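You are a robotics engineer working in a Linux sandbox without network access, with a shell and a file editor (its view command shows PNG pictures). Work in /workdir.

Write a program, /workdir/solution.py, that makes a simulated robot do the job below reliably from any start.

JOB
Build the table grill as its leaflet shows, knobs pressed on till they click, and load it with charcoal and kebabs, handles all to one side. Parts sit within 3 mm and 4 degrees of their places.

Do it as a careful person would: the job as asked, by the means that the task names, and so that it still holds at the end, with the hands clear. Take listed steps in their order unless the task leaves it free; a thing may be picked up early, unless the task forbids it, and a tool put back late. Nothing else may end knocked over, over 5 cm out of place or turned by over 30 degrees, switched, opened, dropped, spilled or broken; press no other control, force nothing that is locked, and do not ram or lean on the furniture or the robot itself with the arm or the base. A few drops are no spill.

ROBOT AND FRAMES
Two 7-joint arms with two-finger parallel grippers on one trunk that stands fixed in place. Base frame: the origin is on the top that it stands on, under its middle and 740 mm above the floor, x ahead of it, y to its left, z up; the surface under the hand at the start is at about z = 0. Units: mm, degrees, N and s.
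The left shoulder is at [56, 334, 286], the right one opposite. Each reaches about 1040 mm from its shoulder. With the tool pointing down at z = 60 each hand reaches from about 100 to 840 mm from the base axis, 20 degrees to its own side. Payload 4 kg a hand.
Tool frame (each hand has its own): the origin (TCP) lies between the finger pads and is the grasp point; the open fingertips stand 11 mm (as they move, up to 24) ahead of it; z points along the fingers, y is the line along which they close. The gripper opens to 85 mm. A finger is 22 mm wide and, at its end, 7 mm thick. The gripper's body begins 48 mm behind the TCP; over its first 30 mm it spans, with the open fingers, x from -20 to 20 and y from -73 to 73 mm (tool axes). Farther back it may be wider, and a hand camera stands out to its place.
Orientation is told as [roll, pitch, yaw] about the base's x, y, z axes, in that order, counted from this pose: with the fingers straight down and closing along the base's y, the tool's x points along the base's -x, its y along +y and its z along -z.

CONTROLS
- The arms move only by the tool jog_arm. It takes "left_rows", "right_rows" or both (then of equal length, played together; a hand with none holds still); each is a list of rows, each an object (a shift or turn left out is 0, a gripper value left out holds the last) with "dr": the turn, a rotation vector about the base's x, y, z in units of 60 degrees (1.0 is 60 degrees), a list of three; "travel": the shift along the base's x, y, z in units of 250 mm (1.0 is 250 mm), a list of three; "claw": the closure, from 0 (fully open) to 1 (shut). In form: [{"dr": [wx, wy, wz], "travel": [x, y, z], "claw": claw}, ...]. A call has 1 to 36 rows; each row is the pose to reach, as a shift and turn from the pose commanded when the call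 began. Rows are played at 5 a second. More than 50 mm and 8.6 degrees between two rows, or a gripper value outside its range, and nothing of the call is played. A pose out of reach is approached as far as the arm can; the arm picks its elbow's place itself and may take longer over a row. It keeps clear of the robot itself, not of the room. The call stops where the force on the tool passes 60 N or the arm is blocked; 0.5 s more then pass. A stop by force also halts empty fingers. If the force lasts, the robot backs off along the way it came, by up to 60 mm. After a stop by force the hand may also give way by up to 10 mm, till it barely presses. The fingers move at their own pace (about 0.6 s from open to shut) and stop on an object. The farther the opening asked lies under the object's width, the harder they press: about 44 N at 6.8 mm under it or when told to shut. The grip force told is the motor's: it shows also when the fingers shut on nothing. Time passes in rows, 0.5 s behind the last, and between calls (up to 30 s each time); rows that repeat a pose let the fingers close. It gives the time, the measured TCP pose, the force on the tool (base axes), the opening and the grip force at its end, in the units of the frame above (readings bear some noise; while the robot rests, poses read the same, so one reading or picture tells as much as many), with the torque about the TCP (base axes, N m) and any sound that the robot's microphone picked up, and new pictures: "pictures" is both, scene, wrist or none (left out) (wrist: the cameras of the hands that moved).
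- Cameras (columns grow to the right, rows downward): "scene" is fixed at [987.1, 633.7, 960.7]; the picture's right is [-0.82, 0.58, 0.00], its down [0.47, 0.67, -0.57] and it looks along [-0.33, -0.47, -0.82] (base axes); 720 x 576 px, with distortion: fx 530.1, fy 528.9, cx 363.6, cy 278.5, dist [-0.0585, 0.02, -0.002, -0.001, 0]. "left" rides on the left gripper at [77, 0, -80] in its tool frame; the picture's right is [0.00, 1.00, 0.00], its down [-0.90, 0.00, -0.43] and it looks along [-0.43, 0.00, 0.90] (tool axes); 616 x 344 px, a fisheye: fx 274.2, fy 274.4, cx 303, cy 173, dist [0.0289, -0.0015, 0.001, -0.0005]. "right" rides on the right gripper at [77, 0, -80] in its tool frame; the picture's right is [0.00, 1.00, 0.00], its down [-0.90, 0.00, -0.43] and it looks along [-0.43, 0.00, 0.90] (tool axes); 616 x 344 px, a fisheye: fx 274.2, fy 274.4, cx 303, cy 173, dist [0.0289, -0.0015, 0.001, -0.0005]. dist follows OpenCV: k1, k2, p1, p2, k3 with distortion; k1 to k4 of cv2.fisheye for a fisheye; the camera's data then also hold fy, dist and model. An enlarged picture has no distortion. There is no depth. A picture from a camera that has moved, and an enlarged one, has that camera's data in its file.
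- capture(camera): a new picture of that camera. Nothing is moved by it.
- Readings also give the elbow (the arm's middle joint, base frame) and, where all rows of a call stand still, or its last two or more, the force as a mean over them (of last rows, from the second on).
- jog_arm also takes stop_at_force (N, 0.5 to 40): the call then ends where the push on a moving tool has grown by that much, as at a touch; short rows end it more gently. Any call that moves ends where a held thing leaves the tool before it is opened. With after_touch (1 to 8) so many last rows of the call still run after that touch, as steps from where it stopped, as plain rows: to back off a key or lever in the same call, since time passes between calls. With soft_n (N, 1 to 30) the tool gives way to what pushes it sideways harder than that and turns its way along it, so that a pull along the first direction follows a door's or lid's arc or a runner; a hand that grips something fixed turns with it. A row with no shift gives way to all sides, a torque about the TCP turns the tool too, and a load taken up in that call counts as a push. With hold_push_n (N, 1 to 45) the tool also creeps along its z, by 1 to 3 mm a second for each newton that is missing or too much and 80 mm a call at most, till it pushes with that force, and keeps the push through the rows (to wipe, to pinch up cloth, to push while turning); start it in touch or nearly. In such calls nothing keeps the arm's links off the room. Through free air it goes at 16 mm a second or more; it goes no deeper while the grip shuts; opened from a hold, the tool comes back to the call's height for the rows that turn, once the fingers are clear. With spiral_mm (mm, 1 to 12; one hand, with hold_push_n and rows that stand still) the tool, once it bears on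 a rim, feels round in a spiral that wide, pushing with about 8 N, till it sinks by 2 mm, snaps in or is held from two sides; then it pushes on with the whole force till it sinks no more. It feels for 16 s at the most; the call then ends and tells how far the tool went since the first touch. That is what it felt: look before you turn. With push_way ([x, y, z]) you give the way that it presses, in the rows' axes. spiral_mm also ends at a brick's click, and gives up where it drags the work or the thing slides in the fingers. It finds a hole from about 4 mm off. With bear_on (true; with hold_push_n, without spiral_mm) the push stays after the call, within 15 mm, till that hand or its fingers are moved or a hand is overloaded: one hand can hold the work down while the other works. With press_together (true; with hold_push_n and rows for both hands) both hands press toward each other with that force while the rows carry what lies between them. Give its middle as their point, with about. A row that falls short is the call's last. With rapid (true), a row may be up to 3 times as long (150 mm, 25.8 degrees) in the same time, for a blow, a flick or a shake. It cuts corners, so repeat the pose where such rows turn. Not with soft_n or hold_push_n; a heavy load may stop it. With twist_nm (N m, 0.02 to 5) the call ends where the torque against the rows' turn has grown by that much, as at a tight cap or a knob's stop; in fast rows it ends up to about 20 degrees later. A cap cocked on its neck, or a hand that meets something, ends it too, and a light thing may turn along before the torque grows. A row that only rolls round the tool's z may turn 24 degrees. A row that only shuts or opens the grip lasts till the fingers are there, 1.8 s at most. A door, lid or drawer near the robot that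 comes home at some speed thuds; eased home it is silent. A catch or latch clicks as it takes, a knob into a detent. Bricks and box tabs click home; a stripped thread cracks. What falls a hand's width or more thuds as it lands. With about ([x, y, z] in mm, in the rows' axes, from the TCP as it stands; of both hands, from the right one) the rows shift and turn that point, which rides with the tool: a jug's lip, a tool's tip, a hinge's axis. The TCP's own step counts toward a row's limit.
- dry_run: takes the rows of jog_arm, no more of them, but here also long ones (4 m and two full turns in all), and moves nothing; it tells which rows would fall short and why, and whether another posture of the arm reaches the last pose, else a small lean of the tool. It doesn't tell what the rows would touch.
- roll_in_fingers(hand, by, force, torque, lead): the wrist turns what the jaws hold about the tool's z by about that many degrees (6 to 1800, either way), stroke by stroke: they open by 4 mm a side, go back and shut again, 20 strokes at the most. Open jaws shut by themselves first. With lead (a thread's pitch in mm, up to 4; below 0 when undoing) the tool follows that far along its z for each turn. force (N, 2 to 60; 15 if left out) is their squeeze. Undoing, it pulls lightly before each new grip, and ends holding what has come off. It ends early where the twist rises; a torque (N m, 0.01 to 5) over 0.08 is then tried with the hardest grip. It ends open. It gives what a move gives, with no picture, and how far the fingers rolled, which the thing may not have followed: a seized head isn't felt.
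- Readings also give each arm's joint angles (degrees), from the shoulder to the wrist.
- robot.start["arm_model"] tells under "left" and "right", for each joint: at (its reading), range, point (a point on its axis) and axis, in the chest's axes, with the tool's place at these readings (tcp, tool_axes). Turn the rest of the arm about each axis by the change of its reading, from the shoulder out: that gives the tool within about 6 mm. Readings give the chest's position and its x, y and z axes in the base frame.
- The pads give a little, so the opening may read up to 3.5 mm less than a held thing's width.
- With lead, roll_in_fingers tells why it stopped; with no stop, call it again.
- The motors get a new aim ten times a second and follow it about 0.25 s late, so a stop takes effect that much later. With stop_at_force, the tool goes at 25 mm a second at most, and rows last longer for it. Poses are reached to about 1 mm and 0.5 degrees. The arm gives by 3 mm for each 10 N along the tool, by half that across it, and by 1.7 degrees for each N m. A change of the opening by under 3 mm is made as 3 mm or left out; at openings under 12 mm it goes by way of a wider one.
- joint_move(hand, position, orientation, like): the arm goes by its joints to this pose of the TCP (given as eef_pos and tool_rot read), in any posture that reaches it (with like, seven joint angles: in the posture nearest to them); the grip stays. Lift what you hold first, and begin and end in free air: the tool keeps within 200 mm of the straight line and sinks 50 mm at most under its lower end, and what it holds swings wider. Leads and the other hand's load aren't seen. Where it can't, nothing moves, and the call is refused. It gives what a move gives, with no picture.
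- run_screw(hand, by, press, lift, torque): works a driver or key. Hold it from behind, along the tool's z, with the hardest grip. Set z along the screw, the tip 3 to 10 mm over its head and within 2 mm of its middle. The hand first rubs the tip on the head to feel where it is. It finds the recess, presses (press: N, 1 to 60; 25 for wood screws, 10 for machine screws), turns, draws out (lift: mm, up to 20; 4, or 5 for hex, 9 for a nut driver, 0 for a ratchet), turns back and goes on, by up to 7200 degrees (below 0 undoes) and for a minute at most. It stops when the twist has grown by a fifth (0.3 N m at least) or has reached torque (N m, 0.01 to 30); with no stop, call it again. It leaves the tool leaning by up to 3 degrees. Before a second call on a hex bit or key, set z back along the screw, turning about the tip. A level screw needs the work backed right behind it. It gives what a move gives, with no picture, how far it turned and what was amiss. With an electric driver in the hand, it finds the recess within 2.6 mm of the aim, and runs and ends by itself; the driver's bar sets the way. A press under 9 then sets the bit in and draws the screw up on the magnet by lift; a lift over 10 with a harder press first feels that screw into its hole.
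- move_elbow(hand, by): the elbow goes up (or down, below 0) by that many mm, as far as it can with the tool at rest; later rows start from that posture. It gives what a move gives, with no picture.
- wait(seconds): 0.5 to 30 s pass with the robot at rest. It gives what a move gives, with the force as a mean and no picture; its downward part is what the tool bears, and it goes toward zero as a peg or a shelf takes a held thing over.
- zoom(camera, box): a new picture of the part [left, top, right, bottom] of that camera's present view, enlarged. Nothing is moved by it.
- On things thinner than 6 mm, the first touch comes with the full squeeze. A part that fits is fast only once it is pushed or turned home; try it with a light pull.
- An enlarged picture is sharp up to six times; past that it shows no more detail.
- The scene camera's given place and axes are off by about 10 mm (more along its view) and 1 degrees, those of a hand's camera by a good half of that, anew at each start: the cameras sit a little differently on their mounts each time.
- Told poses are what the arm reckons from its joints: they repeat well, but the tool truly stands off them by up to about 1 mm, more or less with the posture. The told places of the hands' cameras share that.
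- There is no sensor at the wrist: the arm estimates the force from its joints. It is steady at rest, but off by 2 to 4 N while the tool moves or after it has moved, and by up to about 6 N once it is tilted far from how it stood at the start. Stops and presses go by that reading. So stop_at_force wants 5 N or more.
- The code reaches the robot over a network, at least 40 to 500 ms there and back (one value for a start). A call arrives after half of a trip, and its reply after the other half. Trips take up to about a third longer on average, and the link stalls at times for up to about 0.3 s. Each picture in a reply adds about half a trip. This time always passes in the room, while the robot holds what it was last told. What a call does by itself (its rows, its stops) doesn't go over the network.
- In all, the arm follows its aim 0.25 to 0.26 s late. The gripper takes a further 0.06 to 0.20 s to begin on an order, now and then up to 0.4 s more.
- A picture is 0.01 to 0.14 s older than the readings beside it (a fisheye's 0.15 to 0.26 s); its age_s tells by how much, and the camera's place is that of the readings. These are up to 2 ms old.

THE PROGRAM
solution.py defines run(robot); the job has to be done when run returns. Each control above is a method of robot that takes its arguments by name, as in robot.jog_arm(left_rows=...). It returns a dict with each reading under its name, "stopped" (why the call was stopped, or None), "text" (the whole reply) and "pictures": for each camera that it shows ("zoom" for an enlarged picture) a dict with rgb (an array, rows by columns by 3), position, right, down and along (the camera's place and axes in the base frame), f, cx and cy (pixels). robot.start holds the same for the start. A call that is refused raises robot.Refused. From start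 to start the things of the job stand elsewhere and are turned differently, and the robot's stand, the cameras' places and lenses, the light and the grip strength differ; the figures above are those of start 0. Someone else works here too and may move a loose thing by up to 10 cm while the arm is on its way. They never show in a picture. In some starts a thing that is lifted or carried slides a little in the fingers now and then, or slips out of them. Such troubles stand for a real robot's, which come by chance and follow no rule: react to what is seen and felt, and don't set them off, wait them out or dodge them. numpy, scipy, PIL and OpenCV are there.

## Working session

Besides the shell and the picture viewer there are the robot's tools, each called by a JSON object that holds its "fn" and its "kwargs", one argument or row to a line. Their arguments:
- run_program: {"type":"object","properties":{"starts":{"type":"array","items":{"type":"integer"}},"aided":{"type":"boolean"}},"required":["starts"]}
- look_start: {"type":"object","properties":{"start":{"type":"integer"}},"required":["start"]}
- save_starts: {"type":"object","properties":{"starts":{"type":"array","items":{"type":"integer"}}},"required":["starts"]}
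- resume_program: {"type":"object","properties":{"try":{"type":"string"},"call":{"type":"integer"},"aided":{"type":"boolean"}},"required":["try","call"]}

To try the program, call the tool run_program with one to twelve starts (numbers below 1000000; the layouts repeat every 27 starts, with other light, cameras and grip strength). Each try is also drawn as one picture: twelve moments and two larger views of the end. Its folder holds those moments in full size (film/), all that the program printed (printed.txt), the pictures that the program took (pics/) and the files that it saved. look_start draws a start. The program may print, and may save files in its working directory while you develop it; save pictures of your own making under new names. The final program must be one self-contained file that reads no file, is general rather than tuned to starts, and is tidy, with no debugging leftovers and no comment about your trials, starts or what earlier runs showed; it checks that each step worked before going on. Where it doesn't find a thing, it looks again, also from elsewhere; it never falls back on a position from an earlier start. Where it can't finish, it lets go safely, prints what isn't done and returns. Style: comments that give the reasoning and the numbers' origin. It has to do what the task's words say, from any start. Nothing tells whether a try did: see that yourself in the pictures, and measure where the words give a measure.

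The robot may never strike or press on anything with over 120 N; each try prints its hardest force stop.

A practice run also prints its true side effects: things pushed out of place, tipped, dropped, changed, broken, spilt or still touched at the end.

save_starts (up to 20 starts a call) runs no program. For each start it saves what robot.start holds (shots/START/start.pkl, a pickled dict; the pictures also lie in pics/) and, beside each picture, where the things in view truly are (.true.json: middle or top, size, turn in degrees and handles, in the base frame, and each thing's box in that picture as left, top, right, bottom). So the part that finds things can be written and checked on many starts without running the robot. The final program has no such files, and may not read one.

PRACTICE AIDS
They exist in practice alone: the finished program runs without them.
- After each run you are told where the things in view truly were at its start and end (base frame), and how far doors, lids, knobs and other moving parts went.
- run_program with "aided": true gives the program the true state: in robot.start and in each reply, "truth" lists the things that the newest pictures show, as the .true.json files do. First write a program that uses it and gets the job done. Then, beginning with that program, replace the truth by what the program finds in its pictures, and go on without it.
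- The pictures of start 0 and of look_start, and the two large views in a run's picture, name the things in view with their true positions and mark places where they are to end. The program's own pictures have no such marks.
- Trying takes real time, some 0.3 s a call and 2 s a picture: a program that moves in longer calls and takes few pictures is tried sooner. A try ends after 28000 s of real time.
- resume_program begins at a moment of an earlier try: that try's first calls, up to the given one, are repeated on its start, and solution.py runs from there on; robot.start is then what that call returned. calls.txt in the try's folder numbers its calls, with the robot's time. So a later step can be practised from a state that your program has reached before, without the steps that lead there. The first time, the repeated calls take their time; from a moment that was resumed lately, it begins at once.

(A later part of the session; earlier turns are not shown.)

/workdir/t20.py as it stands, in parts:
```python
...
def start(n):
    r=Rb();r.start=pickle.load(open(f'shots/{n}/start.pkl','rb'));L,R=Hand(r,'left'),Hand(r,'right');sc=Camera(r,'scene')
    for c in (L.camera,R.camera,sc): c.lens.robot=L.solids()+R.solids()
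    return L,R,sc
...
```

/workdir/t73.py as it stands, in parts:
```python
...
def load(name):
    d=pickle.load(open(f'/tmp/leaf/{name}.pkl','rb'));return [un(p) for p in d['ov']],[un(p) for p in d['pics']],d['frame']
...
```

```bash
cd /workdir && cat src/j_job.py
```

```text
# ----------------------------------------------------------------------------
# The job.
# ----------------------------------------------------------------------------
PATIENCE = 10  # moves and troubles in a row that may pass with no further part seated


class Job:
    def __init__(self, robot):
        self.robot, self.bench = robot, Bench(robot)
        self.survey = Survey(self.bench)
        self.seats, self.steps = dict(SEATS), list(SEATS)  # the steps that are left
        self.in_work = None  # the part that was last reached for
        self.setbacks, self.failed = 0, []  # since the last progress, and the tool's poses at troubles

    def free_seats(self, kind):
        return [s for s in self.seats[kind] if not any(p.seat is s for p in self.bench.parts)]

    # --- measuring ---
    def close_pictures(self, hand, part, place):
        """The hand's picture of a part and the grill round its place, and the scene camera's."""
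        frame = self.bench.frame
        margin = 45 if part.kind == "briquette" else 25  # so that the nearest walls show
        x, y, z = part.corners(place).T
        near = box((x.min() - margin, x.max() + margin), (y.min() - margin, y.max() + margin), (z.min(), POST_TOP))
        return [self.bench.picture(hand, np.r_[part.corners(), apply(frame.pose, near)]),
                self.bench.picture(None, np.r_[part.corners(), frame.corners()])]

    def measure(self, pictures, part, shift, angle, hand=None):
        """Fit a part and the frame together, as they stand in the first of some pictures.

        The part may be off by a shift and an angle, in the hand that holds it or else
        on the frame. False if it isn't there."""
        bench, frame = self.bench, self.bench.frame
        # Seen from above, the walls hide most of the frame, and their tops stand in for it.
        marks = [(frame, frame.shape)] + [(p, p.shape.above(60)) for p in bench.parts if p.seat is not None
                                          and "wall" in p.kind and part.kind in ("briquette", "kebab")]
        for spread in (1.0, 0.3):
            unknowns = Unknowns()
            frame_move = unknowns.add(np.array([2, 2, 0.6]) * spread, np.array([0.1, 0.1, 0.5]) * spread)
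            part_move = unknowns.add(np.array(shift) * spread, np.array(angle) * spread)

            def on_frame(thing):
                within = inverse(frame.pose) @ thing.pose
                return lambda x: frame.pose @ frame_move(x) @ within

            def place(x, unmoved=on_frame(part), held=hand and inverse(hand.pose) @ part.pose):
                return hand.pose @ part_move(x) @ held if hand else unmoved(x) @ part_move(x)

            sights = []
            for picture in pictures:
                error = unknowns.add(0 if picture is pictures[0] else 1.5, 0)
                sights.append(seen_by(picture, part.shape, place, bench.screens(part), error))
                sights += [seen_by(picture, shape, on_frame(mark), bench.screens(mark), error) for mark, shape in marks]
            fit = Fit(sights, unknowns.sigma, 3000)
            of_part = sights[::len(marks) + 1]
            if fit.support_of([s for s in sights if s not in of_part]) < 0.5:
                raise Trouble("the frame isn't where it was")
            if fit.support_of(of_part) < 0.5:
                return False
            part.pose = place(fit.x)
            bench.move_frame(frame.pose @ frame_move(fit.x))
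        return True

    def sits_in(self, part, place):
        """The job allows 3 mm and 4 degrees. Some of that is left for the measuring, unless
        seating the part anew hasn't helped. Its height is measured less well, and only tells
        whether it rests on something else."""
        share = 0.77 if self.setbacks < 4 else 0.95
        shift = (part.pose - place)[:3, 3]
        return np.hypot(*shift[:2]) < 3 * share and abs(shift[2]) < 4 and apart(part.pose, place)[1] < 4 * share

    def check(self, pictures, part):
        """Measure a part on the grill, and note the seat that it sits in. False if it isn't seen."""
        part.seat = None
        if not self.measure(pictures, part, (1.5, 1.5, 0.7), (0.8, 0.8, 2)):
            return False
        for seat, turned in itertools.product(self.free_seats(part.kind), turns(part.kind)):
            if self.sits_in(part, self.bench.frame.pose @ seat @ turned):
                part.seat = seat
        return True

    def review(self, kind):
        """Check all parts of a kind that are on the grill, from three sides. For a knob
        only its click counts."""
        parts = [p for p in self.bench.all(kind) if self.bench.on_grill(p) and kind != "knob"]
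        if parts:
            pictures, _ = self.bench.look_closely(parts, self.bench.frame)
            for part in parts:
                if not self.check(pictures, part):
                    self.in_work = part
                    raise Trouble(f"a {kind} isn't in its place")

    # --- picking ---
    def locate(self, hand, part):
        """Fit a part that lies before the hand. Returns how far its corners were off."""
        before, found = part.corners(), copy.copy(part)
        fit = fit_lying(found, [self.bench.picture(hand, before)], self.bench.screens(part), 4)
        if fit.count < 8:
            return 0.0  # hidden from here; the grip will tell
        if fit.support < 0.6 or fit.support_across() < 0.35:
            raise Trouble(f"a {part.kind} isn't where it was")
        part.pose = found.pose
        return np.linalg.norm(part.corners() - before, axis=1).max()

    def pick(self, hand, grip, part):
        opening = self.bench.opening(grip, part)
        self.bench.go(hand, backed(part.pose @ grip.tool, HOVER), opening)
        # A part that is far off may have been caught on the move, and is looked at again.
        if not any(self.locate(hand, part) < 6 for _ in range(3)):
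            raise Trouble(f"a {part.kind} doesn't lie still")
        at = part.pose @ grip.tool
        if not hand.play([backed(at, HOVER - 10), at, at], stop_at_force=TOUCH):
            raise Trouble(f"the fingers met something over a {part.kind}")
        if self.locate(hand, part) > 5:
            raise Trouble(f"a {part.kind} has moved from between the fingers")
        hand.set_gap(grip.shut)
        if not hand.grips(grip.width):
            hand.set_gap(opening)
            raise Trouble(f"the fingers missed a {part.kind}")
        part.home, part.grip = part.pose, grip
        hand.load, hand.hold = part, inverse(grip.tool)

    # --- placing ---
    def lower(self, hand, T):
        """Feel down to a pose with a part. Returns how far above it the hand came to rest."""
        hand.feel_down(raised(T, -1))
        if not hand.grips(hand.load.grip.width):
            raise Trouble(f"a {hand.load.kind} has slipped out of the fingers")
        return hand.pose[2, 3] - T[2, 3]

    def let_go(self, hand, rise):
        grip, hand.load = hand.load.grip, None
        hand.set_gap(grip.parting)
        if not hand.travel([backed(hand.pose, rise)]):
            raise Trouble("the hand didn't come free")

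    def set_down(self, hand, place):
        part, at = hand.load, place @ inverse(hand.hold)
        self.bench.go(hand, raised(at, HOVER))
        self.lower(hand, at)
        self.let_go(hand, HOVER)
        part.pose = place

    def lower_onto_seat(self, hand, place, rise, aside, slack):
        """Aim a held part at its place, or a little aside of it, and lower it. False if it
        stops short by more than the slack."""
        bench, part = self.bench, hand.load
        bench.go(hand, raised(bench.frame.pose @ place @ inverse(hand.hold), rise))
        # The pads fix a part across them; along them it can slide and swivel.
        pictures = self.close_pictures(hand, part, place)
        if not any(self.measure(pictures, part, (3 * k, 0.4, 3 * k), (1.0, 4 * k, 0.7), hand) for k in (1, 3)):
            raise Trouble(f"a {part.kind} is no longer in the fingers as it was")
        hand.hold = inverse(hand.pose) @ part.pose
        at = bench.frame.pose @ place @ inverse(hand.hold)
        at = shifted(at, aside[0] * np.cross(at[:3, 1], -UP) + aside[1] * at[:3, 1])
        hand.travel([raised(at, rise - 5)])
        # A part that is stopped by a mouth's edge often slips in with that stop, so it is lowered twice.
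        return any(self.lower(hand, at) < slack for _ in range(2))

    def press_home(self, hand, knob):
        """Press a knob till it clicks, with the shut fingertips; in the grip it would slide."""
        hand.set_gap(0)
        room, (lean, yaw) = self.bench.room(hand, knob), lean_and_yaw(hand.pose)
        for share in (0, 0.25, 0.5, 0.75, 1):  # as upright as the reach and the room allow
            T = tool_at((0, 0, 0), yaw, share * lean)
            tips = apply(T, np.vstack(pads(0)))
            lowest = tips[tips[:, 2] < tips[:, 2].min() + 1].mean(0)
            at = shifted(T, apply(knob.pose, (0, 0, KNOB_HEIGHT)) - lowest)
            if hand.strain(raised(at, 30)) < 0.6 and room.clearance(at, 0) > 10:
                break
        for push in (35, 45, 45):  # a push fit takes up to 45 N
            hand.travel([raised(at, 20), raised(at, 8)])
            hand.play([raised(at, -6)], stop_at_force=TOUCH)
            # The arm spreads under the push. Unless the tool gives way to that, the
            # knob is pushed sideways too, and jams on its pin.
            hand.play([hand.aim] * 8, hold_push_n=push, push_way=[0, 0, -1], soft_n=3)
            hand.travel([raised(hand.pose, HOVER)])
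            if "snap" in hand.heard:
                return
        raise Trouble("a knob doesn't click")

    def seat(self, hand, seat, place):
        bench, part, hand.heard = self.bench, hand.load, ""
        # The aim is least sure along the tool's x, which the hand's camera sees foreshortened.
        for tries, aside in enumerate(((0, 0), (1.1, 0), (-1.1, 0), (0, 0), (0, 1), (0, -1))):
            # A part that misses is caught 8 mm or more too high; only pan and grate can rest on something
            # lower. Heights are measured to 3 mm, so after three tries the check has the last word.
            slack = 2.8 if part.kind in ("pan", "grate") and tries < 3 else 6.5
            if self.lower_onto_seat(hand, place, clear_of_grill(part.kind, seat), aside, slack):
                break
        else:
            raise Trouble(f"a {part.kind} doesn't go into its place")
        self.let_go(hand, 30 if part.kind == "knob" else HOVER)
        part.pose = bench.frame.pose @ place
        if part.kind == "knob":
            self.press_home(hand, part)
            part.seat = seat
        elif not self.check(self.close_pictures(hand, part, place), part) or part.seat is None:
            self.review(part.kind)

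    # --- the steps ---
    def choose_handle_side(self, planner, kebabs):
        """The handles may point to either side; take the one that the arms manage better."""
        self.seats["kebab"] = min(([seat @ pose(yaw=yaw) for seat in SEATS["kebab"]] for yaw in (0, 180)),
                                  key=lambda seats: sum(m.cost if m else 20 for m in planner.direct(kebabs, seats)))

    def move_one(self, kind):
        """Bring a loose part of a kind to a seat, or nearer to that."""
        bench, planner = self.bench, Planner(self.bench, kind, self.failed)
        loose = [p for p in bench.all(kind) if p.seat is None]
        if not loose:
            raise Trouble(f"a {kind} isn't to be seen")
        if kind == "kebab" and len(self.free_seats(kind)) == len(NOTCHES):
            self.choose_handle_side(planner, loose)
        # A part that lies astray on the grill would be in the others' way, so it comes first.
        loose, seats = [p for p in loose if bench.on_grill(p)][:1] or loose, self.free_seats(kind)
        # The hardest seat gets the first choice of parts.
        direct = max(filter(None, planner.direct(loose, seats)), key=lambda m: m.cost, default=None)
        move = direct or planner.by_way_of_table(loose, seats[0])
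        if move is None:
            self.in_work = loose[0]  # it may have been seen wrongly
            raise Trouble(f"no hand can bring a {kind} to its place")
        part = self.in_work = move.pick.item
        part.pose, place = part.pose @ move.pick.turned, move.place.item @ move.place.turned
        try:
            self.pick(move.hand, move.grip, part)
            if direct:
                self.seat(move.hand, move.place.item, place)
            else:
                self.set_down(move.hand, place)
        except Trouble:
            self.failed.append(move.hand.pose)
            raise

    def free_hands(self):
        """Put back what is still held, and lift the hands over all that may have fallen."""
        for hand in self.bench.hands:
            part = hand.load
            if part and hand.grips(part.grip.width):
                self.set_down(hand, part.home)
            elif part:
                hand.load, part.pose = None, part.home
            hand.travel([hand.drawn_in(raised(hand.aim, max(0, 190 - hand.aim[2, 3])))])

    def recover(self):
        kind = self.steps[0]
        self.free_hands()
        self.survey.look_again(self.in_work, kind, self.free_seats(kind))
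        self.in_work = None
        if any(p.seat is None and self.bench.on_grill(p) for p in self.bench.all(kind)):
            self.review(kind)

    def advance(self):
        kind = self.steps[0]
        if self.free_seats(kind):
            self.move_one(kind)
        else:
            if kind in ("briquette", "kebab"):  # they lie loose, so one may have shifted another
                self.review(kind)
            if not self.free_seats(kind):
                self.steps.pop(0)

    def work(self):
        progress, lost = 0, False
        while self.steps and self.setbacks < PATIENCE:
            self.setbacks += 1
            try:
                if not self.survey.done:
                    self.survey.first_look()
                elif lost:
                    self.recover()
                lost = False
                self.advance()
            except (Trouble, self.robot.Refused) as trouble:
                print("Trouble:", str(trouble).split(";")[0])
                lost = True
            reached = sum(p.seat is not None for p in self.bench.parts) + len(SEATS) - len(self.steps)
            if reached > progress:
                progress, self.setbacks, self.failed = reached, 0, []

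    def withdraw(self):
        """End with the hands empty and clear. A part that can't be put back is lowered where it is."""
        for _ in range(3):
            try:
                self.free_hands()
                return self.bench.park(*self.bench.hands)
            except (Trouble, self.robot.Refused):
                for hand in filter(lambda h: h.load, self.bench.hands):
                    hand.feel_down(raised(hand.pose, -hand.load.corners()[:, 2].min()))
                    hand.set_gap(hand.load.grip.parting)


def run(robot):
    job = Job(robot)
    try:
        job.work()
    finally:
        job.withdraw()
        print("Not done: " + ", ".join(f"{len(job.free_seats(kind))} x {kind}" for kind in job.steps)
              if job.steps else "The grill is built and loaded.")
```

```bash
cd /workdir && cat t71.py; ls runs | tail -20; python t71.py runs/035_start74 runs/035_start77 runs/035_start78 2>&1 | head -70; cat dev/log.py | head -80
```

```text
# calls that fell short: the reply's words and the joints
import pickle,sys,re,numpy as np
for run in sys.argv[1:]:
    prev=None;k=0
    with open(f'runs/{run}/trace.pkl','rb') as h:
        n=-1
        while True:
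            try: name,kw,r=pickle.load(h);n+=1
            except Exception: break
            if name=='jog_arm' and 'out of reach' in r['text']:
                side='left' if 'left_rows' in kw else 'right';k+=1
                if k<4:
                    print(run,n,len(kw[side+'_rows']),'rows from',prev[side+'_eef_pos'],prev[side+'_tool_rot'],prev[side+'_joint angles'],'\n   to',r[side+'_eef_pos'],r[side+'_tool_rot'],r[side+'_joint angles'],r[side+'_elbow'])
                    print('   ',[l[:330] for l in r['text'].split('\n') if 'reach' in l])
            if 'left_eef_pos' in r: prev=r
import dv
031_start61
031_start62
031_start63
031_start64
031_start66
031_start67
032_start12
033_start12
034_start40
034_start41
034_start42
034_start43
034_start44
034_start45
035_start73
035_start74
035_start75
035_start76
035_start77
035_start78
Traceback (most recent call last):
  File "/workdir/t71.py", line 5, in <module>
    with open(f'runs/{run}/trace.pkl','rb') as h:
         ~~~~^^^^^^^^^^^^^^^^^^^^^^^^^^^^^^
FileNotFoundError: [Errno 2] No such file or directory: 'runs/runs/035_start74/trace.pkl'
# ---- development only: logs what the program does ----
import time as _t
_L=open('dev.log','w') if __name__!='dv' else None
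def _log(*a):
    n=globals().get('REC');s='%3d'%n.n if n else ''
    print(s,*a,file=_L,flush=True)
_FITS=[];_S={}
def _wrap(cls,name,before=None,after=None):
    f=getattr(cls,name)
    def g(*a,**k):
        if before: before(*a,**k)
        try: r=f(*a,**k)
        except Trouble as e:
            if not hasattr(e,'told'): e.told=1;_log('TROUBLE in',name,str(e)[:110],_sup() if _FITS else '',_FITS and '%.2f'%_FITS[-1].support_across());_shot('trouble')
            raise
        if after: after(r,*a,**k)
        return r
    setattr(cls,name,g)
def _p(T): return '[%.1f %.1f %.1f | %.1f %.1f]'%(*T[:3,3],yaw_of(T),np.degrees(np.arccos(np.clip(T[2,2],-1,1))))
def _f(v): return '['+' '.join('%.1f'%x for x in v)+']'
def _shot(tag,fit=None):
    fit=fit or (_FITS and _FITS[-1])
    if not fit or not fit.sights: return
    out={}
    for s in fit.sights:
        im=out.setdefault(id(s.picture),(255*(np.clip(s.picture.smooth[:,:,::-1],0,255)/255.)**.7).astype(np.uint8).copy())
        for p,h in zip(s.pixels,getattr(s,'hits',np.zeros(len(s.pixels)))): cv2.circle(im,tuple(np.round(p*16).astype(int)),16,(0,255,0) if h else (0,0,255),-1,cv2.LINE_AA,4)
    ims=list(out.values())[:3];H=max(i.shape[0] for i in ims)
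    import os;os.makedirs('fits',exist_ok=True)
    cv2.imwrite('fits/%04d_%s.jpg'%(REC.n,tag),np.hstack([np.pad(i,((0,H-i.shape[0]),(0,0),(0,0))) for i in ims]))
_wrap(Fit,'__init__',after=lambda r,s,*a,**k:(_FITS.append(s),len(_FITS)>3 and _FITS.pop(0)))
def _sup(f=None): f=f or _FITS[-1];return ' '.join('%.2f/%d'%(f.support_of([s]),s.outline.sum()) for s in f.sights[:12])
def _play(r,h,poses,gap=None,**o):
    heard=REC.last.get('heard') or ''
    if o or not r or heard or gap in (0,8.5):
        _log('   play',h.side[0],o and list(o.values()),'stop=%s'%str(h.stopped)[:70] if not r else '',heard,'err',_f(h.pose[:3,3]-poses[-1][:3,3]),'F',_f(h.force),'M',_f(np.array(REC.last[h.side+'_ft_torque'])*10),'gap',h.gap,'G %.0f'%h.squeeze)
_wrap(Hand,'play',after=_play)
_wrap(Hand,'swing_elbow',lambda h,p:_S.update(e=h.elbow.copy(),f=h.elbow_fault(h.angles,p),T=h.pose),lambda r,h,p:_log('   swing',h.side,_f(_S['e']),'->',_f(h.elbow),'fault %.0f -> %.0f'%(_S['f'],h.elbow_fault(h.angles,p))))
def _rd(r,h,reply):
    import re
    m=re.findall(r'.*leant.*',reply.get('text',''))
    if m: _log('   LEANT',m,_f(h.elbow))
_wrap(Hand,'read',after=_rd)
_wrap(Bench,'drive',after=lambda r,b,h,T,g:apart(h.pose,T)[0]>2 and _log('   drive missed',_f(h.pose[:3,3]-T[:3,3])))
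_sg=Survey.suggest
def _suggest(s,k,c,p,o,lift=0):
    r=sorted(_sg(s,k,c,p,o,lift),key=lambda r:-r[0]);_log('suggest',k,lift,' '.join('%.2f'%a+_f([*q.pose[:2,3],yaw_of(q.pose)]) for a,q in r[:c+1]));return r
Survey.suggest=_suggest
_wrap(Survey,'find_leaflet',after=lambda r,s,*a:_log('leaflet',[_p(p.pose) for p in s.bench.all('leaflet')]))
_wrap(Survey,'calibrate',after=lambda r,s:_log('calibrated',_p(s.bench.frame.pose),[_f(h.camera.offset) for h in s.bench.hands]))
_wrap(Survey,'find_frame_again',lambda s,p:_S.update(F=s.bench.frame.pose),lambda r,s,p:_log('frame again',_f(difference(_S['F'],s.bench.frame.pose)),'%.2f'%_FITS[-1].support))
_wrap(Survey,'is_there',after=lambda r,s,p,pics:(not r or _FITS[-1].support<.7) and _log('   is_there',r,p.kind,_p(p.pose),'%.2f %.2f'%(_FITS[-1].support,_FITS[-1].support_across()),'tone',_S.get('tone')))
def _tone(r,s,part,pictures):
    t,v=tone_at((part.samples()+part.middle)/2,LOOKS[part.kind].tone,pictures,s.bench.cover(part.kind,part));_S['tone']='%.2f'%(t@v/max(v.sum(),1))
    if r and t@v<.45*v.sum(): _log('   weak tone',part.kind,_S['tone'])
_wrap(Survey,'has_its_tone',after=_tone)
_ff=fit_freely
def fit_freely(*a):
    _S['best']=_ff(*a);return _S['best']
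def _insp(r,s,p):
    best=_S['best']
    _log('inspect',r,p.kind,_p(_S['I']),'->',_p(p.pose),_sup(best),'across %.2f'%best.support_across(),'tone',_S.get('tone'),'merit',int(best.merit()),'clear',s.lies_clear(p),'cpu %.0f'%_t.process_time());_shot('inspect',best)
_wrap(Survey,'inspect',lambda s,p:_S.update(I=p.pose),_insp)
def _b4pick(j,h,g,p): _S['T']=p.pose.copy();_log('PICK',p.kind,h.side,_p(p.pose),'lean %.0f'%tilt_of(p.pose@g.tool),'/ %.0f'%np.degrees(np.arccos(-g.tool[2,2])),'w',g.width,'cpu %.0f'%_t.process_time())
_wrap(Job,'pick',_b4pick,lambda r,j,h,g,p:(_log('   picked; moved',_f(difference(_S['T'],p.pose)),_sup()),_shot('pick')))
def _b4m(j,pics,p,*a): _S['T']=p.pose.copy();_S['F']=j.bench.frame.pose.copy();_S['piv']=a[2].pose.copy() if len(a)>2 else None
def _true_off(p,place):
    tr=REC.last.get('truth',[]);fr=[t for t in tr if 'frame' in t['name']]
    c=p.middle;near=[t for t in tr if np.linalg.norm(t['centre']-c)<12 and p.kind.split()[0][:4] in t['name']]
    if not fr or not near: return ''
    f=pose(*fr[0]['centre'][:2],0,fr[0]['yaw']+180*(abs(wrap(fr[0]['yaw']-yaw_of(_S['J'].bench.frame.pose)))>90));d=apply(inverse(f),near[0]['centre'])-p.corners(place).mean(0)
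    return 'TRUE '+_f(d)+' (meas '+_f(apply(inverse(_S['J'].bench.frame.pose),c)-p.corners(place).mean(0))+') tilt %s'%near[0].get('tilt')
def _am(r,j,pics,p,*a):
    F=j.bench.frame.pose;h=[h for h in j.bench.hands if h.load is p];_S['J']=j
    place=min((s@t for s in j.seats[p.kind] for t in turns(p.kind)),key=lambda s:sum(apart(F@s,p.pose)))
    _log('   measure',('in hand '+_f(difference(_S['piv'],p.pose@inverse(_S['T'])@_S['piv']))+' F '+_f(h[0].force)) if h else ('REVIEW ' if len(pics)>2 else 'SEATED ')+_f(difference(F@place,p.pose))+' '+_true_off(p,place),'frame',_f(difference(_S['F'],F)[[0,1,2,5]]),_sup(),'' if r else 'LOST');_shot('held' if h else 'seated%d'%len(_FITS[-1].sights) if len(pics)<3 else 'review%d'%(p.middle[1]))
_wrap(Job,'measure',_b4m,_am)
def _al(r,j,h,p): _log('   locate %.1f'%r,_f(difference(_S['L'],p.pose)[[0,1,5]]),_sup(),'across %.2f'%_FITS[-1].support_across())
_wrap(Job,'locate',lambda j,h,p:_S.update(L=p.pose.copy()),_al)
_TR=[]
```

```bash
cd /workdir && cat src/b_vision.py; cat t73.py t74.py
```

```text
# ----------------------------------------------------------------------------
# Pictures, and the fit of a shape's edges to them.
# ----------------------------------------------------------------------------
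class Picture:
    """A picture, the camera that took it, and the robot's solids at that moment.

    A camera's frame has x to the right, y down and z along the view."""

    def __init__(self, data, camera, robot=Solids()):
        self.smooth = cv2.GaussianBlur(np.asarray(data["rgb"], np.float32), (0, 0), 0.8)
        self.size = np.array(self.smooth.shape[1::-1])
        self.focal = np.array([data["f"], data.get("fy", data["f"])])
        self.centre = np.array([data["cx"], data["cy"]])
        self.model, self.dist = data.get("model"), data.get("dist")
        self.told = from_axes(np.c_[data["right"], data["down"], data["along"]], data["position"])
        self.camera, self.robot = camera, robot

    @property
    def pose(self):
        return shifted(self.told @ self.camera.correction, self.camera.offset)

    def pixels(self, local):
        """Pixels of points given in the camera's frame (OpenCV's lens models)."""
        xy = local[..., :2] / np.maximum(local[..., 2:], 1e-3)
        r2 = np.maximum(np.sum(xy * xy, -1, keepdims=True), 1e-12)
        k = self.dist
        if self.model == "fisheye":
            t = np.arctan(np.sqrt(r2))
            xy = xy * t * np.polyval([*k[::-1], 1], t * t) / np.sqrt(r2)
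        elif self.model == "radial":
            r2 = np.minimum(r2, 4)
            xy = (xy * np.polyval([k[4], k[1], k[0], 1], r2) + r2 * [k[3], k[2]]
                  + 2 * xy * (xy @ [k[3], k[2]])[..., None])
        return self.centre + self.focal * xy

    def project(self, points):
        return self.pixels(apply(inverse(self.pose), points))

    def holds(self, pixels, margin=0):
        return np.all((pixels >= margin) & (pixels <= self.size - 1 - margin), -1)

    def sample(self, pixels, image=None):
        pixels = pixels.astype(np.float32)
        return cv2.remap(self.smooth if image is None else image, pixels[..., 0], pixels[..., 1],
                         cv2.INTER_LINEAR, borderMode=cv2.BORDER_REPLICATE)

    def edge_strength(self, pixels, normals, reach):
        """Colour change across each edge sample, from -reach to reach pixels.

        It is taken relative to the brightness there, so that it is alike in dim
        and bright light and on black parts."""
        across = np.arange(-reach - 1, reach + 2)[None, :, None] * normals[:, None]
        along = normals[:, None, ::-1] * [1, -1]
        strip = sum(self.sample(pixels[:, None] + across + s * along) for s in (-2, 0, 2)) / 3
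        change = np.sqrt(np.mean((strip[:, 2:] - strip[:, :-2]) ** 2, -1))
        return change / (np.maximum(strip[:, 2:], strip[:, :-2]).mean(-1) + 40)


class Sight:
    """One shape in one picture. place(x) is its pose in the camera's frame for the
    unknowns x; screens are solids in that frame which may hide it."""

    FAINT, CLEAR = 0.03, 0.14  # edge strengths: the picture's grain, and a sure edge

    def __init__(self, picture, shape, place, screens=Solids()):
        self.picture, self.shape, self.place, self.screens = picture, shape, place, screens

    def measure(self, x, sigma, most_reach):
        """Look across the edges as placed by x, as far as the spread sigma of x asks for."""
        picture, T = self.picture, self.place(x)
        seen, outline = self.shape.edges_from(inverse(T)[:3, 3])
        points = self.shape.points[seen]
        local = apply(T, points)
        pixels = picture.pixels(local)
        ahead = picture.pixels(apply(T, points + self.shape.tangents[seen])) - pixels
        # An edge seen end-on has no direction in the picture.
        foreshortening = np.linalg.norm(ahead, axis=1) * np.abs(local[:, 2]) / picture.focal[0]
        ok = picture.holds(pixels, 4) & (local[:, 2] > 20) & (foreshortening > 0.15)
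        ok &= ~self.screens.hide(local, np.zeros(3))
        self.index, self.outline, self.pixels = seen[ok], outline[ok], pixels[ok]
        if not ok.any():
            return False
        points, self.normals = points[ok], unit(ahead[ok])[:, ::-1] * [1, -1]
        # The shapes are good to about 0.5 mm, and an edge is found to about a pixel.
        self.tolerance = np.hypot(1.3, 0.5 * picture.focal[0] / local[ok, 2:])
        self.slopes = np.zeros((len(points), len(x)))
        for k in np.flatnonzero(sigma):
            moved = self.place(x + 0.01 * np.eye(len(x))[k])
            if not np.array_equal(moved, T):
                step = picture.pixels(apply(moved, points)) - self.pixels
                self.slopes[:, k] = np.sum(step * self.normals, 1) / 0.01
        spread = np.percentile(np.linalg.norm(self.slopes * sigma, axis=1), 80)
        self.reach, self.width = int(np.clip(2.5 * spread, 5, most_reach)), np.clip(spread / 5, 1.5, 8)
        s = picture.edge_strength(self.pixels, self.normals, self.reach + 1)
        left, mid, right = s[:, :-2], s[:, 1:-1], s[:, 2:]
        # Peaks of the strength, placed between pixels by a parabola. A faint peak
        # beside a strong one is mostly the ringing of the camera's sharpening.
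        beside = cv2.dilate(s, np.ones((1, 9), np.uint8))[:, 1:-1]
        peak = (mid >= left) & (mid > right) & (mid > 0.25 * beside)
        self.peaks = peak * np.clip((mid - self.FAINT) / (self.CLEAR - self.FAINT), 0, 1) ** 0.5
        self.offsets = np.arange(-self.reach, self.reach + 1) + np.clip(
            0.5 * (right - left) / np.maximum(2 * mid - left - right, 1e-6), -0.5, 0.5)
        return True

    def score(self, steps):
        """How many samples would lie on a peak, for each of many steps of the unknowns."""
        o = np.arange(-self.reach, self.reach + 1)
        near = np.exp(-0.5 * ((o[:, None] - o[None]) / self.width) ** 2).astype(np.float32)
        table = np.minimum(self.peaks.astype(np.float32) @ near, 1)
        table = np.pad(table - table.mean(1, keepdims=True), ((0, 0), (1, 1)))
        columns = (np.clip(np.rint(some @ self.slopes.T) + self.reach + 1, 0, table.shape[1] - 1)
                   for some in np.array_split(steps, 10))  # in lots, to spare memory
        return np.concatenate([table[np.arange(len(table)), c.astype(int)].sum(1) for c in columns])

    def match(self, step, width):
        """Each sample's offset to the peaks near it after a step, and the weight of that."""
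        miss = self.offsets - (self.slopes @ step)[:, None]
        near = self.peaks * np.exp(-0.5 * (miss / width) ** 2)
        total = near.sum(1)
        return (near * miss).sum(1) / (total + 1e-9), np.minimum(total, 1)


class Unknowns:
    """Pose corrections that are fitted together. Each is a twist with a prior spread."""

    def __init__(self):
        self.sigma = []

    def add(self, shift, angle):
        part = slice(len(self.sigma), len(self.sigma) + 6)
        self.sigma += [*np.broadcast_to(shift, 3), *np.broadcast_to(angle, 3)]
        return lambda x: twist(x[part])


class Fit:
    """The unknowns x, each with a prior spread sigma about 0, that lay the sights' edges
    on the pictures. A random search over the prior comes first, so that a parallel edge
    near by doesn't trap the least squares that follow."""

    def __init__(self, sights, sigma, tries=1500):
        sigma = np.array(sigma, float)
        self.x, self.support, self.count = np.zeros(len(sigma)), 0.0, 0
        self.prior = np.diag(np.maximum(sigma, 1e-6) ** -2)
        self.sights = [s for s in sights if s.measure(self.x, sigma, 60)]
        if not self.sights:
            return
        self.x = self._search(sigma, tries)
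        for width in (2.0, 1.2):
            self.sights = [s for s in sights if s.measure(self.x, sigma, 6)]
            step = self._settle(0 * self.x, self.sights, width)[1]
            self.x = self.x + step
        for sight in self.sights:
            sight.hits = sight.match(step, sight.tolerance)[1] > 0.25
        self.count = sum(s.outline.sum() for s in self.sights)
        self.support = self.support_of(self.sights)

    def support_of(self, sights):
        """The share of these sights' outline samples that lie on an edge."""
        hits = [s.hits[s.outline] for s in sights if s in self.sights]
        return sum(h.sum() for h in hits) / max(sum(map(len, hits)), 1)

    def merit(self):
        """The samples that lie on an edge, less those that don't; it tells rival poses apart."""
        return sum(2 * s.hits.sum() - len(s.hits) for s in self.sights)

    def support_across(self):
        """The same for the edges that run across a shape. They alone tell where it is lengthwise."""
        hits = [s.hits[np.abs(s.shape.tangents[s.index, 0]) < 0.5] for s in self.sights]
        return (sum(h.sum() for h in hits) + 3) / (sum(map(len, hits)) + 3)  # a few prove nothing

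    def _search(self, sigma, tries):
        rng = np.random.default_rng(0)
        steps = rng.normal(size=(tries, len(sigma))) * sigma * rng.uniform(0.2, 1.2, (tries, 1))
        steps[0] = 0
        scores = {sight: sight.score(steps) for sight in self.sights}

        def best(sights, count, *more):
            starts = [*steps[np.argsort(-sum(scores[s] for s in sights))[:count]], *more]
            return max((self._settle(step, sights) for step in starts), key=lambda result: result[0])

        # One random step seldom suits all pictures and bodies at once. So each body in
        # each picture also finds its own best step, and these are weighed together.
        groups, H, g = {}, self.prior, 0.0
        for sight in self.sights:
            groups.setdefault((sight.picture, sight.slopes.any(0).tobytes()), []).append(sight)
        for group in groups.values():
            _, step, weights = best(group, 4)
            H, g = H + weights, g + weights @ step
        return best(self.sights, 5, np.linalg.solve(H, g))[1]

    def _settle(self, step, sights, first_width=None):
        """Least squares on ever nearer peaks. Gives a score, the step, and the weights behind it."""
        for shrink in (1.5, 1, 1, 0.7, 0.5, 0.35, 0.25, 0.25):
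            H, g, score = 0 * self.prior, -self.prior @ (self.x + step), 0.0
            for sight in sights:
                width = max(1.0, (first_width or sight.width) * shrink)
                miss, weight = sight.match(step, width)
                # Neighbouring samples err alike, so each counts as good to 2 widths only.
                H += sight.slopes.T @ (sight.slopes * weight[:, None]) / (2 * width) ** 2
                g += sight.slopes.T @ (weight * miss) / (2 * width) ** 2
                score += weight.sum()
            step = step + np.linalg.solve(H + self.prior, g)
        return score, step, H


class Camera:
    """One of the robot's cameras, with what its told pose is off by: a correction in
    its own frame, and the offset of the arm that carries it."""

    def __init__(self, robot, name):
        self.robot, self.name = robot, name
        self.correction, self.offset = np.eye(4), np.zeros(3)
        self.mount = None  # its told pose in the tool's frame, if it rides on a hand
        self.lens = Picture(robot.start["pictures"][name], self)

    def take(self, told, points=None):
        """The whole view, or an enlargement of the points if they are in it."""
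        if points is not None:
            local = apply(inverse(told @ self.correction), points)
            pixels = self.lens.pixels(local)
            low = np.clip(pixels.min(0) - 8, 0, self.lens.size)
            high = np.clip(pixels.max(0) + 8, 0, self.lens.size)
            if (high - low).min() > 8:
                reply = self.robot.zoom(camera=self.name, box=[*map(float, low), *map(float, high)])
                return Picture(reply["pictures"]["zoom"], self)
        return Picture(self.robot.capture(camera=self.name)["pictures"][self.name], self)
import sys,glob,pickle,os,numpy as np,cv2,time
g={'__name__':'n'};exec(''.join(open(p).read() for p in sorted(glob.glob('src/*.py'))),g);globals().update({k:v for k,v in g.items() if k[0]!='_'})
np.set_printoptions(precision=1,suppress=True,linewidth=170)
class Cam: correction=np.eye(4);offset=np.zeros(3)
def un(d):
    p=Picture.__new__(Picture);p.smooth=cv2.imdecode(d['im'],1).astype(np.float32);p.__dict__.update({k:d[k] for k in('size','focal','centre','model','dist')});p.told=d['pose'];p.camera=Cam;p.robot=Solids(d['robot']);return p
def load(name):
    d=pickle.load(open(f'/tmp/leaf/{name}.pkl','rb'));return [un(p) for p in d['ov']],[un(p) for p in d['pics']],d['frame']
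NAMES=sorted(os.path.basename(p)[:-4] for p in glob.glob('/tmp/leaf/*.pkl'))
if __name__=='__main__':
    for name in sys.argv[1:]:
        ov,pics,F=load(name);screens=SHAPES['frame'].at(F);rated=[];print(name)
        for x,y in itertools.product((310,390),range(-200,401,60)):
            l=Part('leaflet',pose(x,y));f0=fit_part(l,ov,screens,(35,30,0),(0,0,8));a=np.r_[l.pose[:2,3],yaw_of(l.pose)]
            if all(apart(l.pose,o.pose)[0]>10 for _,o in rated):
                f=fit_part(l,ov+pics,screens,(8,8,0),(0,0,1.5));rated.append((f,l))
                print('  ',(x,y),a,'%.2f'%f0.support,'->',np.r_[l.pose[:2,3],yaw_of(l.pose)],'%.2f %d'%(f.support,f.count))
from t73 import *
def sides(f):
    p=np.vstack([s.shape.points[s.index] for s in f.sights]);h=np.concatenate([s.hits for s in f.sights])
    m=[p[:,1]<-209,p[:,1]>209,p[:,2]<1,p[:,2]>256]
    return np.array([h[k].mean() if k.any() else 0 for k in m]),[int(k.sum()) for k in m]
for name in sys.argv[1:] or NAMES:
    ov,pics,F=load(name);screens=SHAPES['frame'].at(F);rated=[]
    for x,y in itertools.product((310,390),range(-200,401,60)):
        l=Part('leaflet',pose(x,y));f0=fit_part(l,ov,screens,(35,30,0),(0,0,8))
        if all(apart(l.pose,o.pose)[0]>10 for _,o in rated):
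            f=fit_part(l,ov+pics,screens,(8,8,0),(0,0,1.5));rated.append((f,l))
    out=[]
    for f,l in sorted(rated,key=lambda r:-r[0].merit()):
        if all(apart(l.pose,o.pose)[0]>10 for _,o in out): out.append((f,l))
    print(name)
    for f,l in out[:3]: s,n=sides(f);print('   ',np.r_[l.pose[:2,3],yaw_of(l.pose)],'%.2f %d merit %d'%(f.support,f.count,f.merit()),(100*s).astype(int),n,flush=True)
```

```bash
cd /workdir && python t71.py 035_start74 035_start77 035_start78 2>&1 | cut -c1-420 | head -40; python - <<'E'
import pickle
d=pickle.load(open('shots/0/start.pkl','rb')) if __import__('os').path.exists('shots/0/start.pkl') else None
if d: print(d['arm_model']['left']['range'],d['arm_model']['right']['range'])
E
cat src/c_models.py | sed -n 1,140p
```

```text
035_start74 403 10 rows from [465.5, 495.5, 86.8] [-0.2, 0.4, -41.6] [-160.5, -77.4, -80.9, 103.9, -75.1, 95.5, -52.2] 
   to [457.9, 502.6, 89.2] [0.1, -23.1, -41.9] [-175.2, -70.9, -89.4, 113.0, -84.1, 102.9, -31.6] [457.0, 285.0, 417.3]
    ['left hand out of reach, approached as far as the arm can: row 5 (row 5: joint 1 at its end (1 is at the shoulder); short by 2.0 mm and 5.0 degrees)']
035_start74 445 11 rows from [397.7, 497.3, 128.2] [0.2, -29.9, 0.0] [-170.8, -66.5, -75.4, 138.4, -86.7, 101.0, -50.3] 
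   to [409.9, 499.1, 120.3] [-1.4, -30.9, -8.8] [-175.5, -58.5, -88.7, 133.7, -86.0, 93.1, -42.5] [419.9, 290.1, 500.0]
    ['left hand out of reach, approached as far as the arm can: row 3 (row 3: joint 1 at its end (1 is at the shoulder); short by 4.0 mm and 3.0 degrees)']
035_start74 481 17 rows from [533.5, 496.6, 128.1] [-0.2, -30.0, -179.7] [-173.6, -78.3, -90.3, 51.8, -56.9, 116.7, 52.8] 
   to [516.6, 512.0, 129.0] [-2.0, -23.6, -158.3] [-175.2, -78.7, -84.3, 61.7, -65.1, 117.4, 42.7] [470.9, 284.0, 362.1]
    ['left hand out of reach, approached as far as the arm can: row 5 (row 5: joint 1, 6 at its end (1 is at the shoulder); short by 7.0 mm and 7.0 degrees)']
035_start78 630 16 rows from [767.4, 421.8, 193.0] [0.1, 12.2, 175.5] [150.0, -69.4, 97.4, 45.7, 72.5, 87.2, -11.3] 
   to [551.7, 33.3, 192.7] [0.2, 12.2, 176.6] [175.5, -60.8, 94.8, 84.0, 72.2, 85.4, -75.1] [423.9, 346.0, 496.8]
    ['left hand out of reach, approached as far as the arm can: row 13 (row 13: joint 1 at its end (1 is at the shoulder); short by 11.0 mm and 0.0 degrees)']
035_start78 738 13 rows from [761.0, 309.6, 192.7] [-0.2, 5.8, 175.9] [164.7, -72.9, 88.9, 35.6, 82.7, 99.1, -17.2] 
   to [564.8, 45.6, 191.9] [0.4, 6.3, 176.3] [175.4, -63.1, 94.6, 76.3, 68.5, 89.4, -67.2] [432.1, 348.1, 481.7]
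    ['left hand out of reach, approached as far as the arm can: row 10 (row 10: joint 1 at its end (1 is at the shoulder); short by 28.0 mm and 0.0 degrees)']
035_start78 795 13 rows from [760.8, 309.8, 193.3] [0.1, 5.5, 175.6] [165.2, -68.4, 105.9, 34.8, 66.2, 93.7, -14.5] 
   to [567.3, 47.8, 193.2] [0.1, 6.5, 176.0] [175.3, -63.1, 94.5, 76.0, 68.8, 89.7, -66.7] [431.8, 347.8, 482.1]
    ['left hand out of reach, approached as far as the arm can: row 10 (row 10: joint 1 at its end (1 is at the shoulder); short by 31.0 mm and 0.0 degrees)']
[[-175.0, 175.0], [-126.0, 126.0], [-175.0, 175.0], [2.0, 145.0], [-175.0, 175.0], [-117.0, 117.0], [-175.0, 175.0]] [[-175.0, 175.0], [-126.0, 126.0], [-175.0, 175.0], [2.0, 145.0], [-175.0, 175.0], [-117.0, 117.0], [-175.0, 175.0]]


# ----------------------------------------------------------------------------
# The parts, as measured in enlarged pictures. A part's frame has its origin
# under its middle, x along its length and z up.
# ----------------------------------------------------------------------------
def four_ways(*solids):
    return [s * [sx, sy, 1] for s in solids for sx in (-1, 1) for sy in (-1, 1)]


def rim(half_length, half_width, thick, zs):
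    long = box((-half_length, half_length), (half_width - thick, half_width), zs)
    short = box((half_length - thick, half_length), (-half_width, half_width), zs)
    return [long, long * [1, -1, 1], short, short * [-1, 1, 1]]


def rounded_box(xs, ys, zs, bevel):
    spans = np.array([xs, ys, zs], float)
    return np.vstack([box(*(spans + np.outer(np.arange(3) != k, [bevel, -bevel]))) for k in range(3)])


def prism(outline, axis, ends):
    """An outline in the plane across an axis, drawn out along that axis."""
    return np.vstack([np.insert(np.array(outline, float), axis, e, 1) for e in ends])


PLATE_TOP, POST_TOP, PIN_TOP, KNOB_HEIGHT = 18.0, 109.0, 120.0, 18.0
PIN_X, PIN_Y = 125.0, 65.0  # the walls' middle planes cross at the pins
WALL_HEIGHT, NOTCH_DEPTH, NOTCHES = 90.0, 12.0, (-75.0, -25.0, 25.0, 75.0)


def frame_shape():
    parts = [box((119, 132), (59, 72), (PLATE_TOP, POST_TOP)),
             lathe([(3, POST_TOP), (3, PIN_TOP - 1), (2, PIN_TOP)], (PIN_X, PIN_Y), 20)]
    for side in (-1, 1):
        # A slot is 4.3 mm wide, with a mouth of 8.5 mm, between cheeks 8 mm long.
        cheek = np.array([(6, PLATE_TOP), (2.15, PLATE_TOP), (2.15, POST_TOP - 2),
                          (4.25, POST_TOP), (6, POST_TOP)]) * [side, 1]
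        parts += [prism(cheek + [PIN_Y, 0], 0, (111, 119)), prism(cheek + [PIN_X, 0], 1, (51, 59))]
    rails = [box((-80.5, 80.5), (50.4, 53.4), (PLATE_TOP, 21)),
             box((114.2, 117.2), (-30.3, 30.3), (PLATE_TOP, 21))]
    plate = box((-137, 137), (-77, 77), (16, PLATE_TOP))
    return Shape([plate, *rails, *(r * [-1, -1, 1] for r in rails), *four_ways(*parts)])


def off_corners(points, _):
    """The corners of pan and grate are round, unlike the boxes that stand for them."""
    return (np.abs(points[:, 0]) < 105) | (np.abs(points[:, 1]) < 41)


def wall_shape(length, notches):
    """A plate 3 mm thick; a notch is 16 mm wide at its top and 6 mm at its foot."""
    half, low = length / 2, WALL_HEIGHT - NOTCH_DEPTH if notches else WALL_HEIGHT
    outlines = [[(-half, 0), (half, 0), (half, low), (-half, low)]]
    if notches:
        lefts = [(-half, -half)] + [(n + 3, n + 8) for n in notches]
        rights = [(n - 3, n - 8) for n in notches] + [(half, half)]
        outlines += [[(a, low), (b, WALL_HEIGHT), (d, WALL_HEIGHT), (c, low)]
                     for (a, b), (c, d) in zip(lefts, rights)]
    return Shape([prism(o, 1, (-1.5, 1.5)) for o in outlines], 1.5,
                 lambda p, t: (np.abs(t[:, 1]) > 0.5) | (np.round(p @ [1, 0, 1] / 1.5) % 2 == 0))


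def kebab_shape():
    """The handle is at +x; the meat is centred on the origin, the skewer 12 mm up."""
    profile = [(4, -49.5), (9.8, -44), (12.2, -37.5), (12.2, 37.5), (9.8, 44), (4, 49.5)]
    shape = Shape([rounded_box((79, 126.5), (-7, 7), (6, 18), 1.2),
                   box((-87.5, 79), (-1.5, 1.5), (11.2, 12.8)),
                   lathe(profile)[:, [2, 0, 1]] + [0, 0, 12]], 3.0)
    shape.creased[:] = False  # all is rounded or thin, so only outlines show
    return shape


def knob_shape():
    """The chamfer and the hole for the pin tell its top from its bottom."""
    hole = lathe([(3.3, 0)], sides=20)
    return Shape([lathe([(12.5, 0), (12.5, 16.15), (10.65, KNOB_HEIGHT)], sides=32)],
                 marks=[(p, q, -UP) for p, q in zip(hole, np.roll(hole, 1, 0))])


KNOB_ON_SIDE = pose(z=12.5) @ turn(y=90) @ pose(z=-KNOB_HEIGHT / 2)
KNOB_ON_TOP = pose(z=KNOB_HEIGHT) @ turn(y=180)
HEXAGON = [(16.5 * np.cos(a), 14.3 + 16.5 * np.sin(a)) for a in np.radians(range(0, 360, 60))]
SHAPES = {
    "frame": frame_shape(),
    "pan": Shape(rim(112, 48, 1.6, (0, 20)) + [box((-112, 112), (-48, 48), (0, 1.6))], keep=off_corners),
    "grate": Shape(rim(112, 48, 3, (6, 26)) + [box((-112, 112), (-48, 48), (6, 10.5))], keep=off_corners),
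    "long wall": wall_shape(235, NOTCHES),
    "short wall": wall_shape(116, ()),
    "knob": knob_shape(),
    "briquette": Shape([prism(HEXAGON, 0, (-27, 27))], 2.0),
    "kebab": kebab_shape(),
    "rack": Shape([box((-85, 85), (-83, 83), (0, 10)), box((-60, 60), (-72, 72), (10, 24))], 20.0),
    "tray": Shape(rim(115, 115, 5, (0, 10)) + [box((-115, 115), (-115, 115), (0, 3))], 20.0),
    # An A3 sheet leans at 60 degrees on a wedge. Its origin is the middle of its foot.
    "leaflet": Shape([prism([(0, 0), (-148.5, 257), (-148.5, 0)], 1, (-210, 210))], 8.0,
                     lambda p, t: p @ [257, 0, 148.5] > -100),
}

# ----------------------------------------------------------------------------
# The gripper, in the tool's frame.
# ----------------------------------------------------------------------------
DOWN = np.diag([-1.0, 1.0, -1.0, 1.0])  # the tool at roll, pitch and yaw 0
FULL_GAP, PAD_THICK, PAD_HALF = 85.0, 6.6, 11.0
# The hand camera as drawn: at [77, 0, -80], leaning 25.5 degrees toward the fingers.
MOUNT = pose(77, 0, -80) @ turn(y=-25.5) @ turn(z=90)


def tips_ahead(gap):
    """How far the fingertips stand ahead of the TCP; they swing out as they close."""
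    return np.interp(gap, (0, 17, 34, 47, 59, 72, 85), (24.2, 24.2, 23.5, 21.9, 19.6, 16.1, 11.4))


def pads(gap):
    tip, r = tips_ahead(gap), 4.9
    arc = [(PAD_HALF - r + r * np.cos(a), tip - r + r * np.sin(a)) for a in np.radians(range(0, 91, 15))]
    outline = [(s * x, z) for x, z in arc + [(PAD_HALF, tip - 37.2)] for s in (-1, 1)]
    return [prism(outline, 1, (s * gap / 2, s * (gap / 2 + PAD_THICK))) for s in (-1, 1)]


@functools.lru_cache(maxsize=None)
def gripper(gap):
    """The gripper's envelope at a whole number of mm of opening, from side views of it."""
    tip, half = tips_ahead(gap), gap / 2
    knuckle_y = np.interp(gap, (0, 25, 58, 85), (61, 64, 69, 73))
    knuckle_z = np.interp(gap, (0, 25, 58, 85), (-61, -68, -76, -85))
    finger = [box((-8, 8), (half + PAD_THICK, half + 12), (tip - 38, tip - 6)),
              prism([(half + 2, tip - 37), (half + 18, tip - 37), (half + 31, tip - 46),
                     (knuckle_y, knuckle_z), (knuckle_y - 5, knuckle_z - 8), (42, -90), (8, -80)], 0, (-19.5, 19.5))]
    body = [box((-19, 19), (-42, 42), (-100, -48)), lathe([(40, -150), (40, -98)], sides=8),
            box((-55, -33), (-17, 17), (-119, -81)), box((35, 80), (-47, 47), (-165, -135))]
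    return Shape(pads(gap) + finger + [f * [1, -1, 1] for f in finger] + body, 6.0)


# The hand camera's own housing can touch things, but never stands in its view.
CAMERA_HOUSING = Shape([box((62, 98), (-15, 15), (-115, -76))], 6.0)
```

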